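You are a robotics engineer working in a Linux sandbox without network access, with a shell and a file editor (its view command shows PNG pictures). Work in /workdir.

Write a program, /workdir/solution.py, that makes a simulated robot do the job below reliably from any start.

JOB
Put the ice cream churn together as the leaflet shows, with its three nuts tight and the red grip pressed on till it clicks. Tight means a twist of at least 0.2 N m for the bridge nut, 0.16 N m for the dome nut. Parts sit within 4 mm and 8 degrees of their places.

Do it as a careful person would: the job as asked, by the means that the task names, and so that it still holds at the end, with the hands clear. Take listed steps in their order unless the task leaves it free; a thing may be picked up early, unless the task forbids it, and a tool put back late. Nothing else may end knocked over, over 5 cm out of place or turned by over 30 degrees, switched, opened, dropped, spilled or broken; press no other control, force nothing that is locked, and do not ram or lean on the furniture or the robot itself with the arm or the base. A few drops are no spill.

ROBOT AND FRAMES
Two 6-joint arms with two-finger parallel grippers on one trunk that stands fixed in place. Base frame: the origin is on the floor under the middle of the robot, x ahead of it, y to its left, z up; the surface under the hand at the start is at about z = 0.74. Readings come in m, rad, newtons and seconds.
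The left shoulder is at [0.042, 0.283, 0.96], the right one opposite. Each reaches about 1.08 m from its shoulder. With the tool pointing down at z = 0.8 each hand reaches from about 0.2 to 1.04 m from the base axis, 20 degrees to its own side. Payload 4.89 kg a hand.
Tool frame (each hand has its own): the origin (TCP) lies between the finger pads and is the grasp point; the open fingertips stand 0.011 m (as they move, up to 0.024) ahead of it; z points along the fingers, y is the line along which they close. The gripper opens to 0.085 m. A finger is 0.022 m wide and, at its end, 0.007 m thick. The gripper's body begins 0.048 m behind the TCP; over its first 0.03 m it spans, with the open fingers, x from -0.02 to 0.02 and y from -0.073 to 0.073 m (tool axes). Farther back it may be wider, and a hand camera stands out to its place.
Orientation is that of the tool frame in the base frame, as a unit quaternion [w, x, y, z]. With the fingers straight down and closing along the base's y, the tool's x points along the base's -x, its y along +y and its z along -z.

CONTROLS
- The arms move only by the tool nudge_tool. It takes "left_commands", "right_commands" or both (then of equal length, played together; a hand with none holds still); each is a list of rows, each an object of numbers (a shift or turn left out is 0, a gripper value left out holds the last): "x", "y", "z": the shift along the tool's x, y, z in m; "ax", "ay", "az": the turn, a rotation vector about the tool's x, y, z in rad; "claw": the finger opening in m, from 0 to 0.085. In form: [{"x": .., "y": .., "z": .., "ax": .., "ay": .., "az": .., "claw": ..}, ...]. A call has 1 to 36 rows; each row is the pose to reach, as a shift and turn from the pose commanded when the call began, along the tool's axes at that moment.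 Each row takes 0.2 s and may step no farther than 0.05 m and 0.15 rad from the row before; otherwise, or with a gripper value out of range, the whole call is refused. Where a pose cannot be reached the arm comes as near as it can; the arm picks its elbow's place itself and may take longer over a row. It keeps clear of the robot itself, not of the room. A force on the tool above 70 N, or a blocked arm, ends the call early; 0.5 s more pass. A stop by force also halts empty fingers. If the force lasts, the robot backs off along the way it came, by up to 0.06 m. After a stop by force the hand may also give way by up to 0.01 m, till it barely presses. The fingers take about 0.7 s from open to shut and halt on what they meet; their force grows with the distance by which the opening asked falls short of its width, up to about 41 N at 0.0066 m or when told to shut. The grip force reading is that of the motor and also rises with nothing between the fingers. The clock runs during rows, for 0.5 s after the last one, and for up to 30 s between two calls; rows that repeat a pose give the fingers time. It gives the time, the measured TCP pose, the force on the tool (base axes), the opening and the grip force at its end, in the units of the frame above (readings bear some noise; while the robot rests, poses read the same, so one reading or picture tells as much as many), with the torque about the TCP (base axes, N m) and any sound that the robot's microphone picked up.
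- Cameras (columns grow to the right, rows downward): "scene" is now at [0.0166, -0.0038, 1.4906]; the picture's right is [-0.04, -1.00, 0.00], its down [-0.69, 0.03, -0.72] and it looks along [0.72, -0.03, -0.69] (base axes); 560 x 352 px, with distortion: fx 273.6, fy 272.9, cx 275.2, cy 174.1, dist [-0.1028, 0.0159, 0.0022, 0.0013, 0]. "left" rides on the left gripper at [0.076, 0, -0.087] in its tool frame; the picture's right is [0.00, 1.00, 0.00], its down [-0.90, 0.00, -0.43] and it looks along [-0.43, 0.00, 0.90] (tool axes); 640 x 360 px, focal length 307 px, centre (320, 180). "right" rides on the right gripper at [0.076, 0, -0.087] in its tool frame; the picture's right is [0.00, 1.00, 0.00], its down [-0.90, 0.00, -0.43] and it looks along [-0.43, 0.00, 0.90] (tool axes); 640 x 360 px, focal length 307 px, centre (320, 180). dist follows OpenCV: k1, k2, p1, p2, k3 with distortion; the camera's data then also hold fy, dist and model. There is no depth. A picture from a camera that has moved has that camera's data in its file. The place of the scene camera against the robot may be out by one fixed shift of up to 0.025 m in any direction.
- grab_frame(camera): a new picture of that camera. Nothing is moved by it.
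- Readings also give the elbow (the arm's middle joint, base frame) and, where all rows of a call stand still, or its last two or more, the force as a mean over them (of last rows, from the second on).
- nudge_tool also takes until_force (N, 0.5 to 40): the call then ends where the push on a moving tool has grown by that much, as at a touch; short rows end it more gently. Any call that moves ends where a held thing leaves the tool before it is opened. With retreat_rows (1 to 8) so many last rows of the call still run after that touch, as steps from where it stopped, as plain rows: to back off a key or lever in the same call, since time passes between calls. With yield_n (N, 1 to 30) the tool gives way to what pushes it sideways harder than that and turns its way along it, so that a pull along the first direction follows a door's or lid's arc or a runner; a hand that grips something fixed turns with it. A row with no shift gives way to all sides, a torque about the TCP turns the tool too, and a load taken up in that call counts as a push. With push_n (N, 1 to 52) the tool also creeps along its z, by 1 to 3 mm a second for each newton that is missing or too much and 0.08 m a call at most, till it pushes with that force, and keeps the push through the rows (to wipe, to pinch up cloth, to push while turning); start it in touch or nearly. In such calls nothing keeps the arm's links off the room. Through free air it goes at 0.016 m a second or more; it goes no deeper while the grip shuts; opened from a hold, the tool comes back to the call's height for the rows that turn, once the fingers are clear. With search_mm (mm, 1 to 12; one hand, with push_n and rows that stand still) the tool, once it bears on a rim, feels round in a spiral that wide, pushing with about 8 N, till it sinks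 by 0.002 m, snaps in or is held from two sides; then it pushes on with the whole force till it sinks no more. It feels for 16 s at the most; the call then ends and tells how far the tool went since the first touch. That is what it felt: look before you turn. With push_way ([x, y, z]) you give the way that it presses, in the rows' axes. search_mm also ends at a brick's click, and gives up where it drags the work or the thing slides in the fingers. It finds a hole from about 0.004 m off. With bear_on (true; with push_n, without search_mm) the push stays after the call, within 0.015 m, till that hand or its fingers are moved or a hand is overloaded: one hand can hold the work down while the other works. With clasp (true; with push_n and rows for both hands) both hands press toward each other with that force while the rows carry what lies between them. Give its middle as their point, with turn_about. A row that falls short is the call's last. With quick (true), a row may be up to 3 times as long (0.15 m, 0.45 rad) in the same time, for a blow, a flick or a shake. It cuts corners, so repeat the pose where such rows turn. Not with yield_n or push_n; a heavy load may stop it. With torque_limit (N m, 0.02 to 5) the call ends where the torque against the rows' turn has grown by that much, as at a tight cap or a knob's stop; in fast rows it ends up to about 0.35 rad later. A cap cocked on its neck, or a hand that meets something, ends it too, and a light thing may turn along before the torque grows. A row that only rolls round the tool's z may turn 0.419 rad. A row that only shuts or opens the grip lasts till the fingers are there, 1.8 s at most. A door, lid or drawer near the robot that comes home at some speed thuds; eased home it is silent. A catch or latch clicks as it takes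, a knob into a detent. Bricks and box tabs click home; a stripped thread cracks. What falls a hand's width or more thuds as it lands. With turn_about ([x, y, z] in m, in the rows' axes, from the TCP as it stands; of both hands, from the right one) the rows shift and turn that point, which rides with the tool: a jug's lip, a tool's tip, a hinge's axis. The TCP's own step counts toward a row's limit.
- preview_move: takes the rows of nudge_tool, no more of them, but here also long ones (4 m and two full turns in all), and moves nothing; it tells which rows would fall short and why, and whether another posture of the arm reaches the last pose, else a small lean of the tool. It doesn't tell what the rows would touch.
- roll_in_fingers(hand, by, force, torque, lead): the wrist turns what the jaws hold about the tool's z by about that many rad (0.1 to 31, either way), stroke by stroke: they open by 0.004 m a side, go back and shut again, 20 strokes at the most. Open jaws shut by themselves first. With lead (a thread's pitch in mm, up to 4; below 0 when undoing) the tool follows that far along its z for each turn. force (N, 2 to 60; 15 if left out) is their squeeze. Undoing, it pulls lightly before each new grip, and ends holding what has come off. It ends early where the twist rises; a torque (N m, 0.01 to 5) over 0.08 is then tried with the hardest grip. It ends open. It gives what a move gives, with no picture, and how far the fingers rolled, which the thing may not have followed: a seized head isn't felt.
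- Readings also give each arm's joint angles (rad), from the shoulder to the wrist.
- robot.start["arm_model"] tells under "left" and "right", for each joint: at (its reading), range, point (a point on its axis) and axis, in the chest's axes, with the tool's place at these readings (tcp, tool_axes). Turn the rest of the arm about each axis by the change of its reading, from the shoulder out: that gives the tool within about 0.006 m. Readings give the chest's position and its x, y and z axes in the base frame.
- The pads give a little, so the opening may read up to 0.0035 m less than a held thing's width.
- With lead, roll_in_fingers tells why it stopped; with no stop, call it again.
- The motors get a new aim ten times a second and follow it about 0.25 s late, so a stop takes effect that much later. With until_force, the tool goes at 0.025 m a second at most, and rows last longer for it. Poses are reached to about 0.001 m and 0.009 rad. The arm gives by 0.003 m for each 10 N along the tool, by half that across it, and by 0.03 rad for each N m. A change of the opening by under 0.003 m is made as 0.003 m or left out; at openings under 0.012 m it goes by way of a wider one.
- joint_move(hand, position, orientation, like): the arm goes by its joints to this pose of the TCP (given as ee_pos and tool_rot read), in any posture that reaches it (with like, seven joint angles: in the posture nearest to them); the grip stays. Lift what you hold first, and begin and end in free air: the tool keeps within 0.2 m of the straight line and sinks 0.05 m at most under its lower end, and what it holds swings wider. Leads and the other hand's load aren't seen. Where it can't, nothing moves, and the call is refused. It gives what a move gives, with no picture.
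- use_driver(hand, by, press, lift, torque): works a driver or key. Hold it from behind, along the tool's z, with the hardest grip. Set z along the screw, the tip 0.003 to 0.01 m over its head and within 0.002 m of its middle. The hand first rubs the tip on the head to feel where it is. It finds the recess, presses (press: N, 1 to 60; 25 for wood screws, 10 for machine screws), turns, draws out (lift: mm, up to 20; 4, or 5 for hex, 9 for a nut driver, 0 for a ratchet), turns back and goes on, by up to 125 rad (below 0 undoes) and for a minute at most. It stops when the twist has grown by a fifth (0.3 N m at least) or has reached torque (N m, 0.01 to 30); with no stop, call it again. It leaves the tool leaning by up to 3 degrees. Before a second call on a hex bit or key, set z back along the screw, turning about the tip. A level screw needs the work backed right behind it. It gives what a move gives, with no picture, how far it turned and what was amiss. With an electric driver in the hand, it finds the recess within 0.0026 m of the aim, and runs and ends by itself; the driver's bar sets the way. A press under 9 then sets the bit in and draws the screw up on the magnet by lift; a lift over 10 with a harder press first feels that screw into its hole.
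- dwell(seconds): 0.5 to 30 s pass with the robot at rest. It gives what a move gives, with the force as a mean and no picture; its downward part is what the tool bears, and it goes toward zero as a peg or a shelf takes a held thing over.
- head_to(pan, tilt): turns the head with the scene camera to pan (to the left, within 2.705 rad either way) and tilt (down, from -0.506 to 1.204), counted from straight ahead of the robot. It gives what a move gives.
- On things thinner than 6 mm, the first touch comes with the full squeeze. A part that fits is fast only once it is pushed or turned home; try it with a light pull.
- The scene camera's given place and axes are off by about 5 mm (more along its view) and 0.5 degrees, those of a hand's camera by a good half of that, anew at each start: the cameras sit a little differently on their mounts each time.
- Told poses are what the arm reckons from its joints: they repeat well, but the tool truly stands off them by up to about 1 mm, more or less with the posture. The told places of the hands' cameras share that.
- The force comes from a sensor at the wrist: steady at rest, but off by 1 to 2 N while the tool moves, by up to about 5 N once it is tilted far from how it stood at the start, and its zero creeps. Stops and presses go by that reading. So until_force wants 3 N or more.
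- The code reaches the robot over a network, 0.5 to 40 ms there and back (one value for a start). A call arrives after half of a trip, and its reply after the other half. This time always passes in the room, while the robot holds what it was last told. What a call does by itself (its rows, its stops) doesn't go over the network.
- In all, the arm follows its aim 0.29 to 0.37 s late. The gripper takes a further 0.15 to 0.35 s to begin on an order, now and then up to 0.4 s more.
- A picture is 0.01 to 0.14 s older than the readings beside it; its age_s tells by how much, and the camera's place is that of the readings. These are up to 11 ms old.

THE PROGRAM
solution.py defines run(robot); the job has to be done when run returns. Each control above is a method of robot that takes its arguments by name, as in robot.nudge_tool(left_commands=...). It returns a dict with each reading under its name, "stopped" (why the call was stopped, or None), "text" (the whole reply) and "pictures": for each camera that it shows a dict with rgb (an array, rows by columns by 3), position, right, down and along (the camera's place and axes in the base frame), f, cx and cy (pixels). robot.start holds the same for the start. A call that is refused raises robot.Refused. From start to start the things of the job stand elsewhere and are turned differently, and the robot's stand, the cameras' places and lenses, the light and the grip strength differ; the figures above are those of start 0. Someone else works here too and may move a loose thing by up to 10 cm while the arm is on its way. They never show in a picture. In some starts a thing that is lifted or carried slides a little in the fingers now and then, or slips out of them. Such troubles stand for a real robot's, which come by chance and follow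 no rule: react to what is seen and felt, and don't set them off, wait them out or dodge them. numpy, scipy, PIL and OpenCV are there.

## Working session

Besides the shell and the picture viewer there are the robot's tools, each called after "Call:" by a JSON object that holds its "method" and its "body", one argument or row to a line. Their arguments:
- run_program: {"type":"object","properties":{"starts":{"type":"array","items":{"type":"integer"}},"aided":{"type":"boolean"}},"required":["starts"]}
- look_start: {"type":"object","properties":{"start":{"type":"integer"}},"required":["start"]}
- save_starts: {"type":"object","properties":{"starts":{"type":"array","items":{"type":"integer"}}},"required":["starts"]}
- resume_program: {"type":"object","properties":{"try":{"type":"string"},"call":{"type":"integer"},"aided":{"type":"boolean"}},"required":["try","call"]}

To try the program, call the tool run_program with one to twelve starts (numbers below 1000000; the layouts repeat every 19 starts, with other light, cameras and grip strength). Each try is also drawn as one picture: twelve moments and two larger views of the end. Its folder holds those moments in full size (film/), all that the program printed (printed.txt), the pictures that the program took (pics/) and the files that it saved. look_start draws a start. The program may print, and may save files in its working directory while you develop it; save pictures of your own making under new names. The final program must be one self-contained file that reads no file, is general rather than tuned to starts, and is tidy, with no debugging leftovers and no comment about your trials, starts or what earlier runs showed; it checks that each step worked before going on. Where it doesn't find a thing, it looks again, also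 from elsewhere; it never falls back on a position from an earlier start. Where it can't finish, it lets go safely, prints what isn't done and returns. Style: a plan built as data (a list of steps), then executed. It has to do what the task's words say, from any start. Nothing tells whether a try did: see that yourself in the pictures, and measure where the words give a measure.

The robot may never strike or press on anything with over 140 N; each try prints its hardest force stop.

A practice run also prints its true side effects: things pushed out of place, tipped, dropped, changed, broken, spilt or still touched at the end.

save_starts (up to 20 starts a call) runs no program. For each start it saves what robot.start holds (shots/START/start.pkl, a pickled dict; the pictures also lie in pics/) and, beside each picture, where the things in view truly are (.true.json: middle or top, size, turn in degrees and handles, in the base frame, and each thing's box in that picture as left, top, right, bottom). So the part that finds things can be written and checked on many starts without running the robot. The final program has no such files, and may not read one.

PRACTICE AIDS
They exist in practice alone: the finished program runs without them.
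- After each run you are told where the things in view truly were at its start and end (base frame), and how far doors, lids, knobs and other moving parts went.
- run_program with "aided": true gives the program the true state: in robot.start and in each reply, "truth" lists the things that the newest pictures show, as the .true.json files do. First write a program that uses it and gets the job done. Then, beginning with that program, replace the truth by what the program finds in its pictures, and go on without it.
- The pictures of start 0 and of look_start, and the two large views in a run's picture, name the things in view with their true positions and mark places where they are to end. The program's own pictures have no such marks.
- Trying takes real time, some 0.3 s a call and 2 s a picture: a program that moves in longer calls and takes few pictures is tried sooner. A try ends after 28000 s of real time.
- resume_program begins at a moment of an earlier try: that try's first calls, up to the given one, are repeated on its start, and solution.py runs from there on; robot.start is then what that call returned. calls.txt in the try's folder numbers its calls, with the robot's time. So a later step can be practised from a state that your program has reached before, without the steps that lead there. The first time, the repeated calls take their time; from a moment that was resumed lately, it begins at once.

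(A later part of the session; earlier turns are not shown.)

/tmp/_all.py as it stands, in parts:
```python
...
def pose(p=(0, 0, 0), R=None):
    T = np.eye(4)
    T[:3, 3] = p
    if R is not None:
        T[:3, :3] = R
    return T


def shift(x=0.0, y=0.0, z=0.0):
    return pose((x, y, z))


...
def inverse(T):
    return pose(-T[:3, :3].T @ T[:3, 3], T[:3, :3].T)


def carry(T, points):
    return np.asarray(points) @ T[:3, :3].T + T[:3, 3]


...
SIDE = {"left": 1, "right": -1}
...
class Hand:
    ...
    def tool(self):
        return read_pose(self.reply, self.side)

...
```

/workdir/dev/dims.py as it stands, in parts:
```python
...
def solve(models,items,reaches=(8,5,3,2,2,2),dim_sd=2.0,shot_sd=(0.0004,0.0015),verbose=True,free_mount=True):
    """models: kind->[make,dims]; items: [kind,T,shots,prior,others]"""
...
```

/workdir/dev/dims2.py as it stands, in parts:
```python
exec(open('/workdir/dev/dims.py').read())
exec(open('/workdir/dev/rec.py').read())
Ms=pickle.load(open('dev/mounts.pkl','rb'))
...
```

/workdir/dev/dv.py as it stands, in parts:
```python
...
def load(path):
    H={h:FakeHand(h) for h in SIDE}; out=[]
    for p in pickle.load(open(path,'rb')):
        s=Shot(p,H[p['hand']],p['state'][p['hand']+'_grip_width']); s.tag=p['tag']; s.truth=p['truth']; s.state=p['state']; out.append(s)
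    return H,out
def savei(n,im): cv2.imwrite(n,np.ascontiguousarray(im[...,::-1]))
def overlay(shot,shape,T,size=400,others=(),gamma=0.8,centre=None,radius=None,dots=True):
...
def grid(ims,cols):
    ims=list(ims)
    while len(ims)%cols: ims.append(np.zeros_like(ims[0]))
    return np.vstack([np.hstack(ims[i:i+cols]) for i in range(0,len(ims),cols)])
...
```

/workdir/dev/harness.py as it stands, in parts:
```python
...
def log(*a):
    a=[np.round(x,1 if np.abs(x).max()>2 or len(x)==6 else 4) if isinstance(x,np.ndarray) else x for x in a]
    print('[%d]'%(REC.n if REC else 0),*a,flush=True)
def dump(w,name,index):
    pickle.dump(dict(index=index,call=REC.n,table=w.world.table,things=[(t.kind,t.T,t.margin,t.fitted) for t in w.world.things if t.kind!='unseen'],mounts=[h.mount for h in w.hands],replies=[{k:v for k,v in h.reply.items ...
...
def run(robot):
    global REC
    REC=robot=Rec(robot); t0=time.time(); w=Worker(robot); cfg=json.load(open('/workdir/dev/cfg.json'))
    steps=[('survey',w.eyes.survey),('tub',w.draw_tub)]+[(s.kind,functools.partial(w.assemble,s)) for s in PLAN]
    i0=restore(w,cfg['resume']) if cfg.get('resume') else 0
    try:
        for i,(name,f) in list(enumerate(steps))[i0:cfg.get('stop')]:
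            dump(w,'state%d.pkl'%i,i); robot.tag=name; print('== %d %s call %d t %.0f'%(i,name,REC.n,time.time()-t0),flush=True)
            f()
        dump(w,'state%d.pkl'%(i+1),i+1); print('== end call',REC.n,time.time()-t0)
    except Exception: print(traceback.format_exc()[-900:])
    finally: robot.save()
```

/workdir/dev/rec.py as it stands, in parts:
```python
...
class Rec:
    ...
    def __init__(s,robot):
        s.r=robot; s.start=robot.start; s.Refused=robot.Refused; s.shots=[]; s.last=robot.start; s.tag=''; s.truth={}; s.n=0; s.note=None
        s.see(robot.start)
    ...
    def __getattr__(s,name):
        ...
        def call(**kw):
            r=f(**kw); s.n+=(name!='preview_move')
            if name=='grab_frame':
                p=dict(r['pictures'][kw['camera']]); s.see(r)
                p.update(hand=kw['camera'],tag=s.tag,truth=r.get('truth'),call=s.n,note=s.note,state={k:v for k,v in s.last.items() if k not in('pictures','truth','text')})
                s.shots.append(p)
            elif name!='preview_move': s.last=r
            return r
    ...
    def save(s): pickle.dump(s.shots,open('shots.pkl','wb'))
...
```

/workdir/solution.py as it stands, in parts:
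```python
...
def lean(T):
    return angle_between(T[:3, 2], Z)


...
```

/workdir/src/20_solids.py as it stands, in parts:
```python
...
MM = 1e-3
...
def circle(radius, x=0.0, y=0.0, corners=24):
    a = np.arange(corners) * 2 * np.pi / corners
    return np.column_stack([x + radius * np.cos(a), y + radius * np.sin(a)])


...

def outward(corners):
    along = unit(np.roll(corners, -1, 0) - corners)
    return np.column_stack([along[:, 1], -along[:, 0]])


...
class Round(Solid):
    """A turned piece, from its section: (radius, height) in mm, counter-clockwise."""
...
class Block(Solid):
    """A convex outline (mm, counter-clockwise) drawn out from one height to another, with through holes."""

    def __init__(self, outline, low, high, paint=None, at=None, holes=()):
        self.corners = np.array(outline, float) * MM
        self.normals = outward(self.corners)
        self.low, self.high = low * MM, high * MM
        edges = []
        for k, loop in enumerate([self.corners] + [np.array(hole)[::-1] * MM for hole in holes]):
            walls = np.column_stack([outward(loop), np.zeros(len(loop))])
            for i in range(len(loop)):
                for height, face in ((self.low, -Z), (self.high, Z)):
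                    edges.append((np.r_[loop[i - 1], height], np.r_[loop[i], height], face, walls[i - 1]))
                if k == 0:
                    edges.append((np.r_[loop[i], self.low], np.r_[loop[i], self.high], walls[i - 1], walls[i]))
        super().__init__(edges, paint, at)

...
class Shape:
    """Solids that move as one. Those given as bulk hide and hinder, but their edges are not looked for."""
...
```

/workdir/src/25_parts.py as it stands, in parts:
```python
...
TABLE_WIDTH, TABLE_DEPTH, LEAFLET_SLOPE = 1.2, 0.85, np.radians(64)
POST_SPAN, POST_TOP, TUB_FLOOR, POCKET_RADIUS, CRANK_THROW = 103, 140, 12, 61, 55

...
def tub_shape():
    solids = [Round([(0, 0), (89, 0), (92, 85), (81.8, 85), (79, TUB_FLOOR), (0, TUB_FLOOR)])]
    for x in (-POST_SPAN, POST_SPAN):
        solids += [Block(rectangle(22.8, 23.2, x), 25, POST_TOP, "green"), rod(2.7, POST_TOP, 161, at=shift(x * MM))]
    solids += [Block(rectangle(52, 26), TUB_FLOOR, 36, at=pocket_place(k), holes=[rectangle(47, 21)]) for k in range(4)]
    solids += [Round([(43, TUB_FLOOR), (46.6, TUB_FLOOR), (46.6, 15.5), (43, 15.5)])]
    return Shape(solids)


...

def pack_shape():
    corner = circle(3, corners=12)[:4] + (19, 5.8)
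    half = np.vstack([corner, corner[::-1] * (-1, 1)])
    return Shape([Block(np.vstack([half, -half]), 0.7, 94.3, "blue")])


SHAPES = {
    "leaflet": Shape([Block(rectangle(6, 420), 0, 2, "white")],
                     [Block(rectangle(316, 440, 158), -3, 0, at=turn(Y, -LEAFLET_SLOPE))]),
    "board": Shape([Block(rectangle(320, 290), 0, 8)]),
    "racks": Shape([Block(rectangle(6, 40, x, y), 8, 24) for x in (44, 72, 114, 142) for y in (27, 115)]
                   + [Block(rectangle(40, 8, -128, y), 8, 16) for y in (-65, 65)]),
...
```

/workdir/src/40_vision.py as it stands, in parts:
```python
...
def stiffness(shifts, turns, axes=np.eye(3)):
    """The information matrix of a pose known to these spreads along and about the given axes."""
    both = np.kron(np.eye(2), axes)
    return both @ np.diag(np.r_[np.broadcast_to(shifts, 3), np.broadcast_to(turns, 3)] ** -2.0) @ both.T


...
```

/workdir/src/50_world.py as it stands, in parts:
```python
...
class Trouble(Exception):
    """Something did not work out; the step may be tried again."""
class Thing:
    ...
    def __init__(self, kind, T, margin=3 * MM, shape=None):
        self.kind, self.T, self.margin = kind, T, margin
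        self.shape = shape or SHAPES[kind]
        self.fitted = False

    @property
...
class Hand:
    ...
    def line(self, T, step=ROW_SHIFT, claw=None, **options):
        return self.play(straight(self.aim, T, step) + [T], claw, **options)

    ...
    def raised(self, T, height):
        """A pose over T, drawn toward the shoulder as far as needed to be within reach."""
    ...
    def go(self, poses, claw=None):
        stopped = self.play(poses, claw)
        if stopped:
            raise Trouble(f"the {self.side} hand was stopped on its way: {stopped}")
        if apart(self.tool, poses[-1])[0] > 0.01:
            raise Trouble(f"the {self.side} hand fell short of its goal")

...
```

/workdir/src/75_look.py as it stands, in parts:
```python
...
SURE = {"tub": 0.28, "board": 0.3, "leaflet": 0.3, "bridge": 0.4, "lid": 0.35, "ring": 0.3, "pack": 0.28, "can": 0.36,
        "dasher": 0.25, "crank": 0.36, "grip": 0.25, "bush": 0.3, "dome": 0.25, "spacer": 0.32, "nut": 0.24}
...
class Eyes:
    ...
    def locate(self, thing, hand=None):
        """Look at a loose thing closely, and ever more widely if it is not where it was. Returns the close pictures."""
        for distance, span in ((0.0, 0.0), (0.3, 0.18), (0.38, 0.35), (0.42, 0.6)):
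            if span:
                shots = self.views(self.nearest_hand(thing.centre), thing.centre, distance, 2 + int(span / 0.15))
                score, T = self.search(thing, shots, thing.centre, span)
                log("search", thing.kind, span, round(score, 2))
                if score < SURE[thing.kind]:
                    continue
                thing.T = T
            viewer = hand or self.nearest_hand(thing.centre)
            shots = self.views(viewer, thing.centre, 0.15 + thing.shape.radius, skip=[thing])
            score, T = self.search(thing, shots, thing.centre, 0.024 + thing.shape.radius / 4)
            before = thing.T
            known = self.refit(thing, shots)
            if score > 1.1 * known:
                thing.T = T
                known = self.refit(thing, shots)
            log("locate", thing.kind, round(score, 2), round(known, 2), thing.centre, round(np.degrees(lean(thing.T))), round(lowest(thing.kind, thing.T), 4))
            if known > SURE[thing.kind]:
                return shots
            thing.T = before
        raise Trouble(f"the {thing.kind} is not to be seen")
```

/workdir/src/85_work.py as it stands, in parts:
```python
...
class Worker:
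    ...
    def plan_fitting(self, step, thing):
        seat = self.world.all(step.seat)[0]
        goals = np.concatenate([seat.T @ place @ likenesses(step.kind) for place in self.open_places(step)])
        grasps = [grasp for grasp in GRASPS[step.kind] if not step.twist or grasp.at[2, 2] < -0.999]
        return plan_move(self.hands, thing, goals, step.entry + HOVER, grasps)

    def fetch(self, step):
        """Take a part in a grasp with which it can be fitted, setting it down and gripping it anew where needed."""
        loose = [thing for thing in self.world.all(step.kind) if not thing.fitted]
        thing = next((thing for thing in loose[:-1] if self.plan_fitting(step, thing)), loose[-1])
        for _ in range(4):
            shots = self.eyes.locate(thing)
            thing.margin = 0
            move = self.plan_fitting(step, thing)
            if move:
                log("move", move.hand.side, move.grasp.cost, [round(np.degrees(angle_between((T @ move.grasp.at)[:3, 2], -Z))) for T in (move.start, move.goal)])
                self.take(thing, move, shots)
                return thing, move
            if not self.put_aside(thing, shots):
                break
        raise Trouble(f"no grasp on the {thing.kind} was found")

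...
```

Call:
{"method": "run_program", "body": {
  "starts": [0],
  "aided": true
}}

```text
start 0: the program ran to its end; ended at 177 s after 74 calls; force stops 0; side effects: none; picture: runs/009_start0/film.png
truly, at the start (base frame, m): churn tub middle [0.895, 0.034, 0.82], turned -13.0 degrees; cream can middle [0.861, 0.227, 0.798], turned -90.0 degrees; freezer pack middle [0.946, 0.465, 0.787], turned 88.0 degrees; freezer pack middle [0.934, 0.292, 0.787], turned -96.0 degrees; freezer pack middle [0.797, 0.545, 0.749], turned -2.0 degrees; freezer pack middle [0.816, 0.342, 0.795], turned -90.0 degrees; churn dasher middle [0.918, -0.284, 0.836], turned -84.0 degrees; rim ring middle [0.741, 0.229, 0.754], turned -90.0 degrees; churn lid middle [0.726, 0.377, 0.76], turned -90.0 degrees; churn bridge middle [0.633, 0.317, 0.761], turned -90.0 degrees; brass bush middle [0.674, -0.292, 0.758], turned -37.0 degrees; short spacer middle [0.815, -0.339, 0.754], turned 29.0 degrees; churn crank middle [0.856, -0.424, 0.764], turned -160.0 degrees; bridge nut middle [0.717, -0.193, 0.757], turned -54.0 degrees; bridge nut middle [0.612, -0.241, 0.749], turned -76.0 degrees; dome nut middle [0.87, -0.174, 0.758], turned -123.0 degrees
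truly, at the end (base frame, m): churn tub middle [0.698, 0.065, 0.82], turned -12.0 degrees; cream can middle [0.697, 0.064, 0.804], turned -110.0 degrees; freezer pack middle [0.946, 0.465, 0.787], turned 88.0 degrees; freezer pack middle [0.934, 0.292, 0.787], turned -96.0 degrees; freezer pack middle [0.885, 0.539, 0.749], turned 0.0 degrees; freezer pack middle [0.816, 0.342, 0.795], turned -90.0 degrees; churn dasher middle [0.918, -0.284, 0.836], turned -84.0 degrees; rim ring middle [0.741, 0.229, 0.754], turned -90.0 degrees; churn lid middle [0.726, 0.377, 0.76], turned -90.0 degrees; churn bridge middle [0.633, 0.317, 0.761], turned -90.0 degrees; brass bush middle [0.674, -0.292, 0.758], turned -37.0 degrees; short spacer middle [0.815, -0.339, 0.754], turned 29.0 degrees; churn crank middle [0.856, -0.424, 0.764], turned -160.0 degrees; bridge nut middle [0.717, -0.193, 0.757], turned -54.0 degrees; bridge nut middle [0.612, -0.241, 0.749], turned -76.0 degrees; dome nut middle [0.87, -0.174, 0.758], turned -123.0 degrees
truly, parts that move: second door slides from 0 (shut) to 375 (open) mm: 0 at the start, 0 to 0 on the way, 0 at the end
== 0 survey call 0 t 0
[19] found tub 0.47
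[19] found board 0.59
[19] found board 0.47
[19] found leaflet 0.49
[19] found bridge 0.67
[19] found lid 0.71
[19] found ring 0.51
[19] found pack 0.5
[19] found pack 0.49
[19] found pack 0.42
[19] found pack 0.4
[19] found can 0.55
[19] found dasher 0.44
[19] found crank 0.67
[19] found grip 0.57
[19] found bush 0.52
[19] found dome 0.45
[19] found spacer 0.58
[19] found nut 0.49
[19] found nut 0.46
== 1 tub call 19 t 70
[23] locate tub 0.08 0.53 [0.8943 0.0331 0.8207] 0 0.7401
[25] pregrasp tub 0.5 [ 0.5  0.6 -0.1 -0.2  0.3  0.1]
[28] gripped None 24.1 23.2 [-0.2  0.7  0.7  4.6 -1.3 -0.3] [-0.5  3.4  1. ]
[29] towed None [ 6.8 -0.4  0.3]
[45] tub 0.5394874708180434 [0.6985 0.0639 0.7402] [array([ 0.3091,  1.2012, -0.6604,  7.6568,  2.3049,  1.9347]), array([ 0.1454,  0.0545, -0.5431, -3.6611,  3.189 ,  1.4071])]
== 2 can call 45 t 147
[50] locate can 0.71 0.7 [0.8612 0.2266 0.7983] 0 0.7483
[50] move left 0.0 [0, 0]
[52] pregrasp can 0.52 [ 0.2  0.2 -0.   2.  -2.6  0.2]
[55] gripped None 4.8 3.4 [-0.2  0.3  0.2 -0.1  0.9  2. ] [1.  0.2 0.6]
[61] hold can 0.63 [-1.1  1.  -0.2 -1.  -2.8  1.1]
[61] seat tub 0.48 [ 0.3 -0.2 -0.2  0.9  0.8 -7.9] [0.6987 0.0637 0.7399]
[63] lag [ 0.4 -0.6 -0.3 -3.4  4.2 -0.6]
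[65] lowered stopped in row 17 (left hand): the force on the tool changed by as much as was asked; the commanded pose now lies on the row's line, as far along as the tool got [-0.3 -0.2  3.1 -3.7  4.6  0.6] [-0.1  0.1 -1.5]
[68] fitted can 0.6 [-1.4 -0.1  2.6  2.9  0.7 -3.1]
== 3 pack call 68 t 213
[72] locate pack 0.48 0.56 [0.7966 0.5438 0.747 ] 90 0.7382
[72] move left 1.4 [30, 60]
[74] pregrasp pack 0.01 [ 0.1 -0.1 -0.9 18.2 -2.9  2.4]
Traceback (most recent call last):
  File "solution.py", line 1886, in run
    f()
    ~^^
  File "solution.py", line 1748, in assemble
    thing, move = self.fetch(step)
                  ~~~~~~~~~~^^^^^^
  File "solution.py", line 1719, in fetch
    self.take(thing, move, shots)
    ~~~~~~~~~^^^^^^^^^^^^^^^^^^^^
  File "solution.py", line 1619, in take
    self.grip(thing, move, shots)
    ~~~~~~~~~^^^^^^^^^^^^^^^^^^^^
  File "solution.py", line 1604, in grip
    raise Trouble(f"the {thing.kind} is no longer where it was")
<run_path>.Trouble: the pack is no longer where it was
```

```bash
cd /workdir && sed -n 44,75p runs/009_start0/calls.txt | cut -c1-170; cat > /tmp/a.py <<'E'
exec(open('/workdir/dev/dims.py').read())
H,S=load('runs/009_start0/shots.pkl')
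print([ (s.tag,[t for t in s.truth if t['name']=='cream can']) for s in S if s.tag=='can'][-1])
ss=[s for s in S if s.tag=='can']
savei('v/a.png',grid([cv2.resize(s.rgb,None,fx=.7,fy=.7,interpolation=cv2.INTER_AREA) for s in ss],3))
E
python3 /tmp/a.py
```

```text
44 112.6 s nudge_tool
45 112.6 s grab_frame
46 116.5 s nudge_tool
47 119.6 s nudge_tool
48 119.7 s grab_frame
49 124.0 s nudge_tool
50 124.0 s grab_frame
51 128.2 s nudge_tool
52 128.2 s grab_frame
53 130.4 s nudge_tool
54 132.3 s nudge_tool
55 133.8 s nudge_tool
56 135.7 s nudge_tool
57 141.6 s nudge_tool
58 141.6 s grab_frame
59 144.3 s nudge_tool
60 144.3 s grab_frame
61 145.7 s nudge_tool
62 146.9 s nudge_tool
63 148.6 s nudge_tool
64 156.5 s nudge_tool
65 160.5 s nudge_tool
66 161.8 s nudge_tool
67 163.7 s nudge_tool
68 163.7 s grab_frame
69 170.7 s nudge_tool
70 170.7 s grab_frame
71 174.9 s nudge_tool
72 174.9 s grab_frame
73 177.1 s nudge_tool
74 177.1 s grab_frame
('can', [{'name': 'cream can', 'centre': [0.697, 0.064, 0.804], 'size': [0.084, 0.084, 0.1], 'yaw': -110.0, 'tilt': 0, 'foot_top_z': [0.754, 0.854]}])
```

View /workdir/v/a.png

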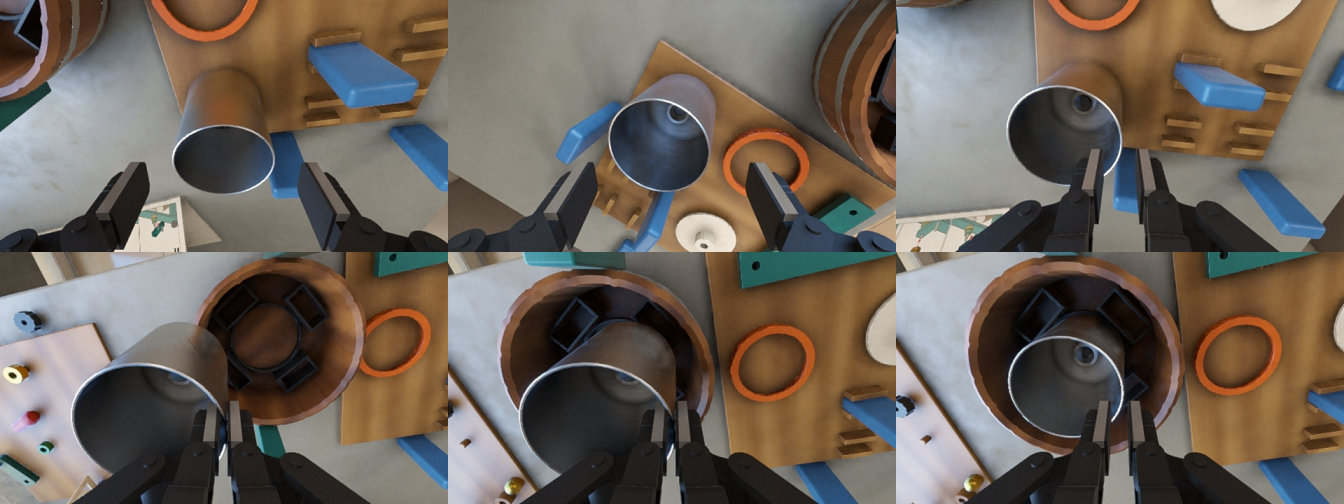

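```bash
cd /workdir && python3 - <<'E'
def sub(p,a,b,n=1):
    s=open(p).read(); assert a in s,(p,a); open(p,'w').write(s.replace(a,b) if n==0 else s.replace(a,b,n))
sub('src/25_parts.py','103, 140, 12, 61, 55','103, 140, 14, 61, 55')
sub('src/25_parts.py','(46.6, 15.5), (43, 15.5)','(46.6, 17), (43, 17)')
sub('src/50_world.py','        self.fitted = False\n','        self.fitted = self.lost = False\n')
sub('src/75_look.py','''        for distance, span in ((0.0, 0.0), (0.3, 0.18), (0.38, 0.35), (0.42, 0.6)):
''','''        for distance, span in ((0.0, 0.0), (0.3, 0.18), (0.38, 0.35), (0.42, 0.6))[thing.lost:]:
''')
sub('src/75_look.py','''            if known > SURE[thing.kind]:
''','''            if known > SURE[thing.kind]:
                thing.lost = False
''')
sub('src/85_work.py','''            raise Trouble(f"the {thing.kind} is no longer''','''            thing.lost = True
            hand.line(hand.raised(hand.aim, hand.aim[2, 3] + 0.08))
            raise Trouble(f"the {thing.kind} is no longer''')
sub('src/85_work.py','thing = next((thing for thing in loose[:-1] if self.plan_fitting(step, thing)), loose[-1])','''loose.sort(key=lambda thing: (not thing.lost, lean(thing.T)))
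        thing = next((thing for thing in loose if len(loose) == 1 or thing.lost or self.plan_fitting(step, thing)), loose[0])''')
sub('dev/harness.py','''            f()
''','''            for attempt in range(3):
                try: f(); break
                except Trouble as e:
                    log('TROUBLE',e)
                    if any(h.load for h in w.hands) or attempt==2: raise
''')
sub('dev/harness.py',"finally: robot.save()","finally: robot.save(); print({k:(v[0],round(v[1])) for k,v in robot.times.items()},'cpu',round(time.process_time()))")
sub('dev/rec.py',"            r=f(**kw);","            t=time.time(); r=f(**kw); c=s.times.setdefault(name,[0,0]); c[0]+=1; c[1]+=time.time()-t;")
sub('dev/rec.py',"s.note=None","s.note=None; s.times={}")
sub('dev/harness.py',"a=[np.round(x,1 if np.abs(x).max()>2 or len(x)==6 else 4) if isinstance(x,np.ndarray) else x for x in a]","a=[np.round(x,1 if np.abs(x).max()>2 or len(x)==6 else 4) if isinstance(x,np.ndarray) else x.replace('the force on the tool changed by as much as was asked; the commanded pose now lies on the row\\'s line, as far along as the tool got','F').replace(' hand)',')').replace('stopped in ','') if isinstance(x,str) else x for x in a]")
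import pickle
d=pickle.load(open('runs/009_start0/state3.pkl','rb'))
for k,T,m,f in d['things']:
    if k=='can': T[2,3]+=.002
pickle.dump(d,open('runs/009_start0/state3.pkl','wb'))
E
cat > dev/sub.py <<'E'
def sub(p,a,b,n=1):
    p='/workdir/'+p; s=open(p).read(); assert a in s,(p,a); open(p,'w').write(s.replace(a,b) if n==0 else s.replace(a,b,n))
E
cat > dev/go.sh <<'E'
#!/bin/bash
# go.sh [resume state file or -] [stop]
cd /workdir; python3 -c "
import json,sys,pickle
r=sys.argv[1] if len(sys.argv)>1 and sys.argv[1]!='-' else None
json.dump({'resume':r and '/workdir/'+r,'stop':int(sys.argv[2]) if len(sys.argv)>2 else None},open('dev/cfg.json','w'))
if r: print('call',pickle.load(open(r,'rb'))['call'])" "$@"
dev/build.sh dev/rec.py dev/harness.py; python3 -c "import runpy;runpy.run_path('solution.py')"; python3 -m pyflakes solution.py 2>/dev/null | head
E
chmod +x dev/go.sh; dev/go.sh runs/009_start0/state3.pkl 11
```

```text
call 68
```

Call:
{"method": "resume_program", "body": {
  "try": "009_start0",
  "call": 68,
  "aided": true
}}

```text
start 0: the program ran to its end; ended at 575 s after 178 calls; force stops 0; side effects: none; picture: runs/010_start0/film.png
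truly, at the start (base frame, m): churn tub middle [0.895, 0.034, 0.82], turned -13.0 degrees; cream can middle [0.861, 0.227, 0.798], turned -90.0 degrees; freezer pack middle [0.946, 0.465, 0.787], turned 88.0 degrees; freezer pack middle [0.934, 0.292, 0.787], turned -96.0 degrees; freezer pack middle [0.797, 0.545, 0.749], turned -2.0 degrees; freezer pack middle [0.816, 0.342, 0.795], turned -90.0 degrees; churn dasher middle [0.918, -0.284, 0.836], turned -84.0 degrees; rim ring middle [0.741, 0.229, 0.754], turned -90.0 degrees; churn lid middle [0.726, 0.377, 0.76], turned -90.0 degrees; churn bridge middle [0.633, 0.317, 0.761], turned -90.0 degrees; brass bush middle [0.674, -0.292, 0.758], turned -37.0 degrees; short spacer middle [0.815, -0.339, 0.754], turned 29.0 degrees; churn crank middle [0.856, -0.424, 0.764], turned -160.0 degrees; bridge nut middle [0.717, -0.193, 0.757], turned -54.0 degrees; bridge nut middle [0.612, -0.241, 0.749], turned -76.0 degrees; dome nut middle [0.87, -0.174, 0.758], turned -123.0 degrees
truly, at the end (base frame, m): churn tub middle [0.698, 0.065, 0.82], turned -12.0 degrees; cream can middle [0.697, 0.064, 0.804], turned -110.0 degrees; freezer pack middle [0.649, 0.032, 0.801], turned -58.0 degrees; freezer pack middle [0.73, 0.014, 0.801], turned -148.0 degrees; freezer pack middle [0.668, 0.111, 0.826], turned 33.0 degrees; freezer pack middle [0.749, 0.098, 0.801], turned -57.0 degrees; churn dasher middle [0.699, 0.062, 0.847], turned -102.0 degrees; rim ring middle [0.697, 0.063, 0.869], turned -74.0 degrees; churn lid middle [0.7, 0.061, 0.885], turned -108.0 degrees; churn bridge middle [0.699, 0.062, 0.903], turned 169.0 degrees; brass bush middle [0.674, -0.292, 0.758], turned -37.0 degrees; short spacer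 middle [0.815, -0.339, 0.754], turned 29.0 degrees; churn crank middle [0.856, -0.424, 0.764], turned -160.0 degrees; bridge nut middle [0.717, -0.193, 0.757], turned -54.0 degrees; bridge nut middle [0.612, -0.241, 0.749], turned -76.0 degrees; dome nut middle [0.87, -0.174, 0.758], turned -123.0 degrees
 [-1.3  0.1  1.8]
[156] fitted pack 0.21 [ 0.1 -0.9  0.  54.8 32.8  2.5]
== 7 dasher call 156 t 261
[160] locate dasher 0.56 0.6 [ 0.9182 -0.2841  0.8371] 0 0.7486
[160] move right 0.0 [15, 15]
[162] pregrasp dasher 0.62 [ 0.1 -0.   0.2 -0.1 -1.2  0.6]
[165] gripped None 10.0 10.0 [ 0.7  0.8  1.   5.6 -4.   0.9] [0.7 1.3 1.1]
[172] hold dasher 0.62 [-0.4 -0.8  0.4  2.  -0.6 -0.6]
[172] seat can 0.67 [-2.4 -0.4  1.1  0.6 -0.4 -0. ] [0.6963 0.0633 0.755 ]
[174] lag [-0.6 -0.7 -1.1 -0.   1.5 -3.6]
[176] lowered row 34 (right): F [-0.2  0.2 -0.4 -0.2 -3.5  3.6] [0.9 0.5 2. ]
[179] fitted dasher 0.5 [ 0.9 -0.  -0.9  1.9  1.7 -0.3]
== 8 ring call 179 t 334
[184] locate ring 0.24 0.59 [0.7414 0.2284 0.7546] 0 0.7485
[184] move left 1.4 [30, 30]
[186] pregrasp ring 0.6 [ 0.  -0.  -0.3 -2.6 -1.6 -0.1]
[189] gripped None 9.2 10.400000000000002 [-1.2  0.2  0.   2.3  7.  -1.6] [-1.1  0.3  1.7]
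[195] hold ring 0.38 [  1.4  -0.3  -3.5 -14.3  -8.9  -4.9]
[195] seat can 0.64 [ 0.9 -0.1 -0.6  1.4 -0.9  0. ] [0.6972 0.0632 0.7544]
[197] lag [ -0.2   1.2   0.3 -10.5  -4.9   3.2]
[199] lowered row 16 (left): F [ 0.  -0.3 20.8  6.2  6.  -2.3] [-1.   0.6  0.3]
[202] fitted ring 0.23 [-0.2 -0.3  1.6 -3.4 19.   0.9]
== 9 lid call 202 t 403
[206] locate lid 0.64 0.71 [0.7259 0.3764 0.7607] 0 0.7484
[206] move left 0.0 [0, 0]
[208] pregrasp lid 0.7 [ 0.2 -0.  -0.   2.7  0.1 -0. ]
[211] gripped None 28.1 27.6 [-0.5 -0.9 -2.  -8.6 -4.3  1.6] [0.  0.3 1.1]
[217] hold lid 0.53 [-0.8 -0.   0.1  5.3 -6.2  0.1]
[217] seat ring 0.4 [-0.1  0.2  3.7 -0.3 -0.   0. ] [0.6969 0.0636 0.8493]
[217] seat dasher 0.34 [ 0.6 -0.1 -0.6  0.5  3.9 -1.5] [0.697  0.0633 0.7584]
[219] lag [ 0.3 -0.  -0.   5.  -0.7 -0.1]
[221] lowered row 13 (left): F [ 0.4 -0.5 21.8 -3.   0.5  0.1] [-0.1 -0.1  0.7]
[224] fitted lid 0.17 [ 1.5  0.1  2.2 13.8 13.4 -0.4]
== 10 bridge call 224 t 461
[228] locate bridge 0.68 0.69 [0.6335 0.3159 0.7606] 0 0.7557
[228] move left 0.0 [0, 0]
[231] pregrasp bridge 0.76 [  0.    0.3   0.1  -0.2 -10.2  -0.7]
[234] gripped None 34.0 33.7 [-0.2  0.4  0.3 -2.6 -3.9  2.7] [-0.1  0.2  0.7]
[240] hold bridge 0.71 [ -1.2   0.2   0.6 -10.2  -3.6  -1.1]
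[240] seat tub 0.46 [ 0.5 -0.5 -0.1  0.   0.2 -1.2] [0.6985 0.0637 0.7399]
[242] lag [ 0.8 -0.4  0.1 -3.   3.3 -8.6]
[243] lowered row 28 (left): F [ 0.2  0.4 19.7  2.7 -5.4  0.5] [ 0.1 -0.4 -1.2]
[246] fitted bridge 0.69 [ 0.2 -1.6 16.2 70.3 72.  23.8]
== end call 246 529.4910366535187
{'nudge_tool': (130, 481), 'grab_frame': (48, 26)} cpu 24
```

```bash
cd /workdir && head -52 runs/010_start0/printed.txt | grep -v pregrasp; cat > /tmp/a.py <<'E'
exec(open('/workdir/dev/dims.py').read())
H,S=load('runs/010_start0/shots.pkl')
ss=[[s for s in S if s.tag==k][-j] for k,js in (('pack',(3,1)),('dasher',(3,1)),('ring',(3,1)),('lid',(3,1)),('bridge',(1,))) for j in js]
for t in S[-1].truth: print(t['name'],t['centre'],t['tilt'],t['foot_top_z'])
savei('v/a.png',grid([cv2.resize(s.rgb,None,fx=.8,fy=.8,interpolation=cv2.INTER_AREA) for s in ss],3))
E
python3 /tmp/a.py
```

```text
== 3 pack call 68 t 0
[72] locate pack 0.46 0.47 [0.9345 0.2909 0.7854] 0 0.7386
[72] move left 0.0 [15, 15]
[77] gripped None 44.0 44.0 [ 0.3 -0.3  0.4  4.  -2.9 -0.4] [-0.1  0.4  0.7]
[83] hold pack 0.61 [-3.3 -0.1  2.  -4.2 -6.7 -3.3]
[83] seat tub 0.54 [-0.2  0.2 -0.  -0.4  0.  -3. ] [0.6985 0.0639 0.7399]
[85] lag [ 0.3  0.5 -0.1 -0.1 -2.4  4.6]
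[87] lowered row 29 (left): F [ 0.8 -0.5 -2.8 -7.  -4.7  2. ] [-0.1 -0.1  1. ]
[90] fitted pack 0.46 [-0.7  1.7 -6.9 65.3 23.3  9.8]
== 4 pack call 90 t 69
[94] locate pack 0.49 0.52 [0.8163 0.3412 0.7929] 0 0.7461
[94] move left 0.0 [15, 15]
[99] gripped None 44.0 44.0 [-1.1  0.1  2.8  8.  -0.1  0.6] [-0.3  0.7  0.8]
[105] hold pack 0.56 [ -2.5  -1.1   0.2   5.  -10.8   4.3]
[105] seat tub 0.49 [ 0.2 -0.1  0.   0.3  1.1  4. ] [0.6987 0.0638 0.74  ]
[107] lag [-0.   0.6 -0.7 -4.   0.3  0.6]
[109] lowered row 17 (left): F [-0.2  0.8 21.5  5.6 -6.3  1.6] [ 0.1  0.4 -0.6]
[112] fitted pack 0.61 [ 0.1  0.2 -2.2 -2.9 -1.4  4.3]
== 5 pack call 112 t 138
[116] locate pack 0.41 0.41 [0.947  0.4663 0.7843] 0 0.7375
[116] move left 0.0 [15, 15]
[121] gripped None 44.4 44.0 [-0.8  0.4 -1.7 -5.4  5.8  2.7] [-0.8  0.6  1.2]
[127] hold pack 0.47 [ -2.    0.7   0.1 -12.5   0.2 -40.4]
[127] seat tub 0.53 [-0.3 -0.1 -0.1  1.   0.2  6.5] [0.6985 0.0638 0.7398]
[129] lag [-0.6  0.3 -0.8 -0.8 -7.1  1.5]
[131] lowered row 30 (left): F [-0.5 -0.2 -1.1 -1.2  0.1  0.6] [-0.6 -0.6  0.9]
[134] fitted pack 0.51 [  0.5   0.3  -6.1  38.3 -43.4 -19.2]
== 6 pack call 134 t 203
[138] locate pack 0.54 0.48 [0.7963 0.5442 0.7474] 90 0.7386
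[138] move left 1.4 [30, 60]
[143] gripped None 44.0 44.0 [-0.1  0.1 -0.2 -4.  -2.2  2.4] [1.4 0.1 0.1]
[149] hold pack 0.62 [  0.2   0.6   2.6   3.5 -44.5  12.5]
[149] seat tub 0.53 [-0.5  0.5  0.2  0.5 -0.3 -4.7] [0.698  0.0642 0.74  ]
[151] lag [-0.3 -0.5  0.3  3.   1.8 -0.8]
[153] lowered row 12 (left): F [ 0.1  0.1 26.7 -4.3 -4.2  0.5] [-1.3  0.1  1.8]
[156] fitted pack 0.21 [ 0.1 -0.9  0.  54.8 32.8  2.5]
== 7 dasher call 156 t 261
[160] locate dasher 0.56 0.6 [ 0.9182 -0.2841  0.8371] 0 0.7486
[160] move right 0.0 [15, 15]
[165] gripped None 10.0 10.0 [ 0.7  0.8  1.   5.6 -4.   0.9] [0.7 1.3 1.1]
[172] hold dasher 0.62 [-0.4 -0.8  0.4  2.  -0.6 -0.6]
[172] seat can 0.67 [-2.4 -0.4  1.1  0.6 -0.4 -0. ] [0.6963 0.0633 0.755 ]
[174] lag [-0.6 -0.7 -1.1 -0.   1.5 -3.6]
[176] lowered row 34 (right): F [-0.2  0.2 -0.4 -0.2 -3.5  3.6] [0.9 0.5 2. ]
[179] fitted dasher 0.5 [ 0.9 -0.  -0.9  1.9  1.7 -0.3]
== 8 ring call 179 t 334
[184] locate ring 0.24 0.59 [0.7414 0.2284 0.7546] 0 0.7485
churn tub [0.698, 0.065, 0.82] 0 [0.74, 0.901]
cream can [0.697, 0.064, 0.804] 0 [0.754, 0.854]
freezer pack [0.649, 0.032, 0.801] 0 [0.754, 0.849]
freezer pack [0.73, 0.014, 0.801] 0 [0.754, 0.849]
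freezer pack [0.668, 0.111, 0.826] 171 [0.777, 0.874]
freezer pack [0.749, 0.098, 0.801] 0 [0.754, 0.849]
churn dasher [0.699, 0.062, 0.847] 2 [0.756, 0.937]
rim ring [0.697, 0.063, 0.869] 12 [0.851, 0.888]
churn lid [0.7, 0.061, 0.885] 8 [0.864, 0.906]
churn bridge [0.699, 0.062, 0.903] 8 [0.885, 0.921]
brass bush [0.674, -0.292, 0.758] 0 [0.748, 0.768]
short spacer [0.815, -0.339, 0.754] 0 [0.748, 0.759]
churn crank [0.856, -0.424, 0.764] 0 [0.748, 0.781]
bridge nut [0.717, -0.193, 0.757] 0 [0.748, 0.766]
bridge nut [0.612, -0.241, 0.749] 0 [0.74, 0.758]
dome nut [0.87, -0.174, 0.758] 0 [0.748, 0.767]
```

View /workdir/v/a.png

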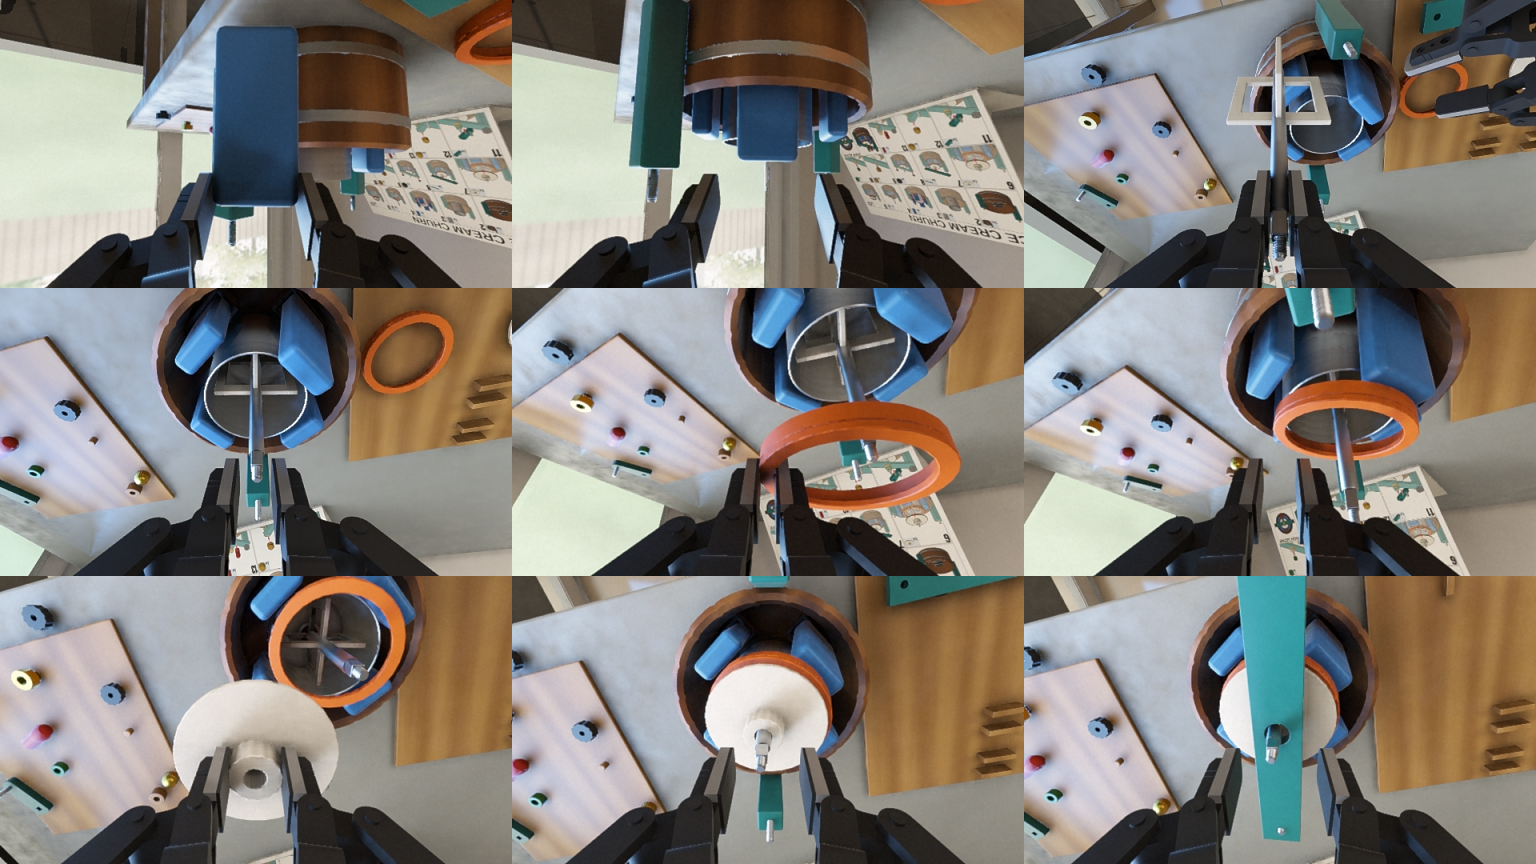

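```bash
cd /workdir && python3 - <<'E'
exec(open('dev/sub.py').read())
sub('src/20_solids.py','''    """A convex outline (mm, counter-clockwise) drawn out from one height to another, with through holes."""

    def __init__(self, outline, low, high, paint=None, at=None, holes=()):''','''    """A convex outline (mm, counter-clockwise) drawn out from one height to another, with through holes."""

    def __init__(self, outline, low, high, paint=None, at=None, holes=(), end_edges=True):''')
sub('src/20_solids.py','''                for height, face in ((self.low, -Z), (self.high, Z)):''','''                for height, face in ((self.low, -Z), (self.high, Z)) * end_edges:''')
sub('src/20_solids.py','''def outward(corners):''','''def rounded(length, width, radius):
    corner = circle(radius, length / 2 - radius, width / 2 - radius, 12)[:4]
    half = np.vstack([corner, corner[::-1] * (-1, 1)])
    return np.vstack([half, -half])


def outward(corners):''')
s=open('src/25_parts.py').read(); a=s.index('def pack_shape'); b=s.index('SHAPES = {')
open('src/25_parts.py','w').write(s[:a]+'''def pack_shape(long=44, thin=18, high=95, radius=3):
    sizes, blocks = np.array([long, thin, high]), []
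    for axes in (np.roll(np.eye(3), k, 1) for k in range(3)):
        a, b, c = sizes @ axes
        blocks.append(Block(rounded(a, b, radius), radius - c / 2, c / 2 - radius, "blue", pose((0, 0, high / 2 * MM), axes),
                            end_edges=False))
    return Shape(blocks)


'''+s[b:])
E
cat >> dev/dims.py <<'E'
def run_data(run,index):
    H,S=load(f'/workdir/runs/{run}/shots.pkl'); d=pickle.load(open(f'/workdir/runs/{run}/state{index}.pkl','rb'))
    for h,m in zip(SIDE,d['mounts']): H[h].mount=m
    return H,S,d
def thing_at(d,kind,near=None):
    c=[T for k,T,_,_ in d['things'] if k==kind]
    return c[0] if near is None else min(c,key=lambda T:np.linalg.norm(carry(T,SHAPES[kind].centre)-near))
E
cat > /tmp/a.py <<'E'
exec(open('/workdir/dev/dims.py').read())
H,S,d=run_data('010_start0',3)
ss=[s for s in S if s.tag=='pack']; print(len(ss))
def ring(a,ro,h,ri,hi): return Shape([Round([(a, 0), (ro, 0), (ro, h), (ri, h), (ri, hi), (a, hi)], "orange")])
M={'pack':[pack_shape,dict(long=44,thin=18,high=95,radius=3)],'ring':[ring,dict(a=42.8,ro=46.8,h=12.2,ri=38.5,hi=8.8)]}
items=[]
for i,c in enumerate([(0.934,0.292,0.787),(0.816,0.342,0.795),(0.946,0.465,0.787),(0.797,0.545,0.749)]):
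    items.append(['pack',thing_at(d,'pack',c),ss[6*i:6*i+3],stiffness(.003,.02)])
rs=[s for s in S if s.tag=='ring']
items.append(['ring',thing_at(d,'ring'),rs[:3],stiffness(.003,.01)])
items.append(['ring',rs[3].tool@inverse(rs[2].tool@shift(z=.045))@thing_at(d,'ring'),rs[3:4],stiffness(.003,.03)])
solve(M,items,reaches=(6,4,3,2,2),free_mount=False,shot_sd=(.0001,.0005))
ims=[]
for k,T,s3,_ in items:
    sh=M[k][0](**M[k][1]); print(k,carry(T,sh.centre),carry(T,sh.points)[:,2].min(),np.degrees(lean(T)))
for k,T,s3,_ in items[::3]+items[4:]:
    ims+=[overlay(s,M[k][0](**M[k][1]),T,380) for s in s3[:2]]
ims.append(overlay(rs[3],SHAPES['ring'],items[-1][1],380,dots=False))
savei('v/a.png',grid(ims,4))
E
python3 /tmp/a.py
```

```text
24
pack long=43.41(0.08) thin=17.60(0.13) high=94.59(0.13) radius=4.45(0.20)
ring a=42.80(2.00) ro=46.75(0.04) h=10.52(1.18) ri=38.33(0.04) hi=10.33(1.18)
left [ 0.312  1.202 -0.662  7.657  2.305  1.935] [0.001 0.001 0.001 0.001 0.001 0.001]
shot rms [0.085 0.069 0.069 0.153 0.218 0.055] agree 0.7011880582182601
pack [0.934 0.291 0.788] 0.7403655737265303 0.26634588215689636
pack [0.816 0.341 0.796] 0.7484692280989207 0.3764624602146363
pack [0.946 0.465 0.788] 0.7402580646618655 0.24236479031587524
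pack [0.796 0.544 0.749] 0.7394317753189532 90.17423172491442
ring [0.741 0.228 0.755] 0.749813695480888 0.23037819826956707
ring [0.692 0.05  0.939] 0.9315814020270673 2.5520796943919377
```

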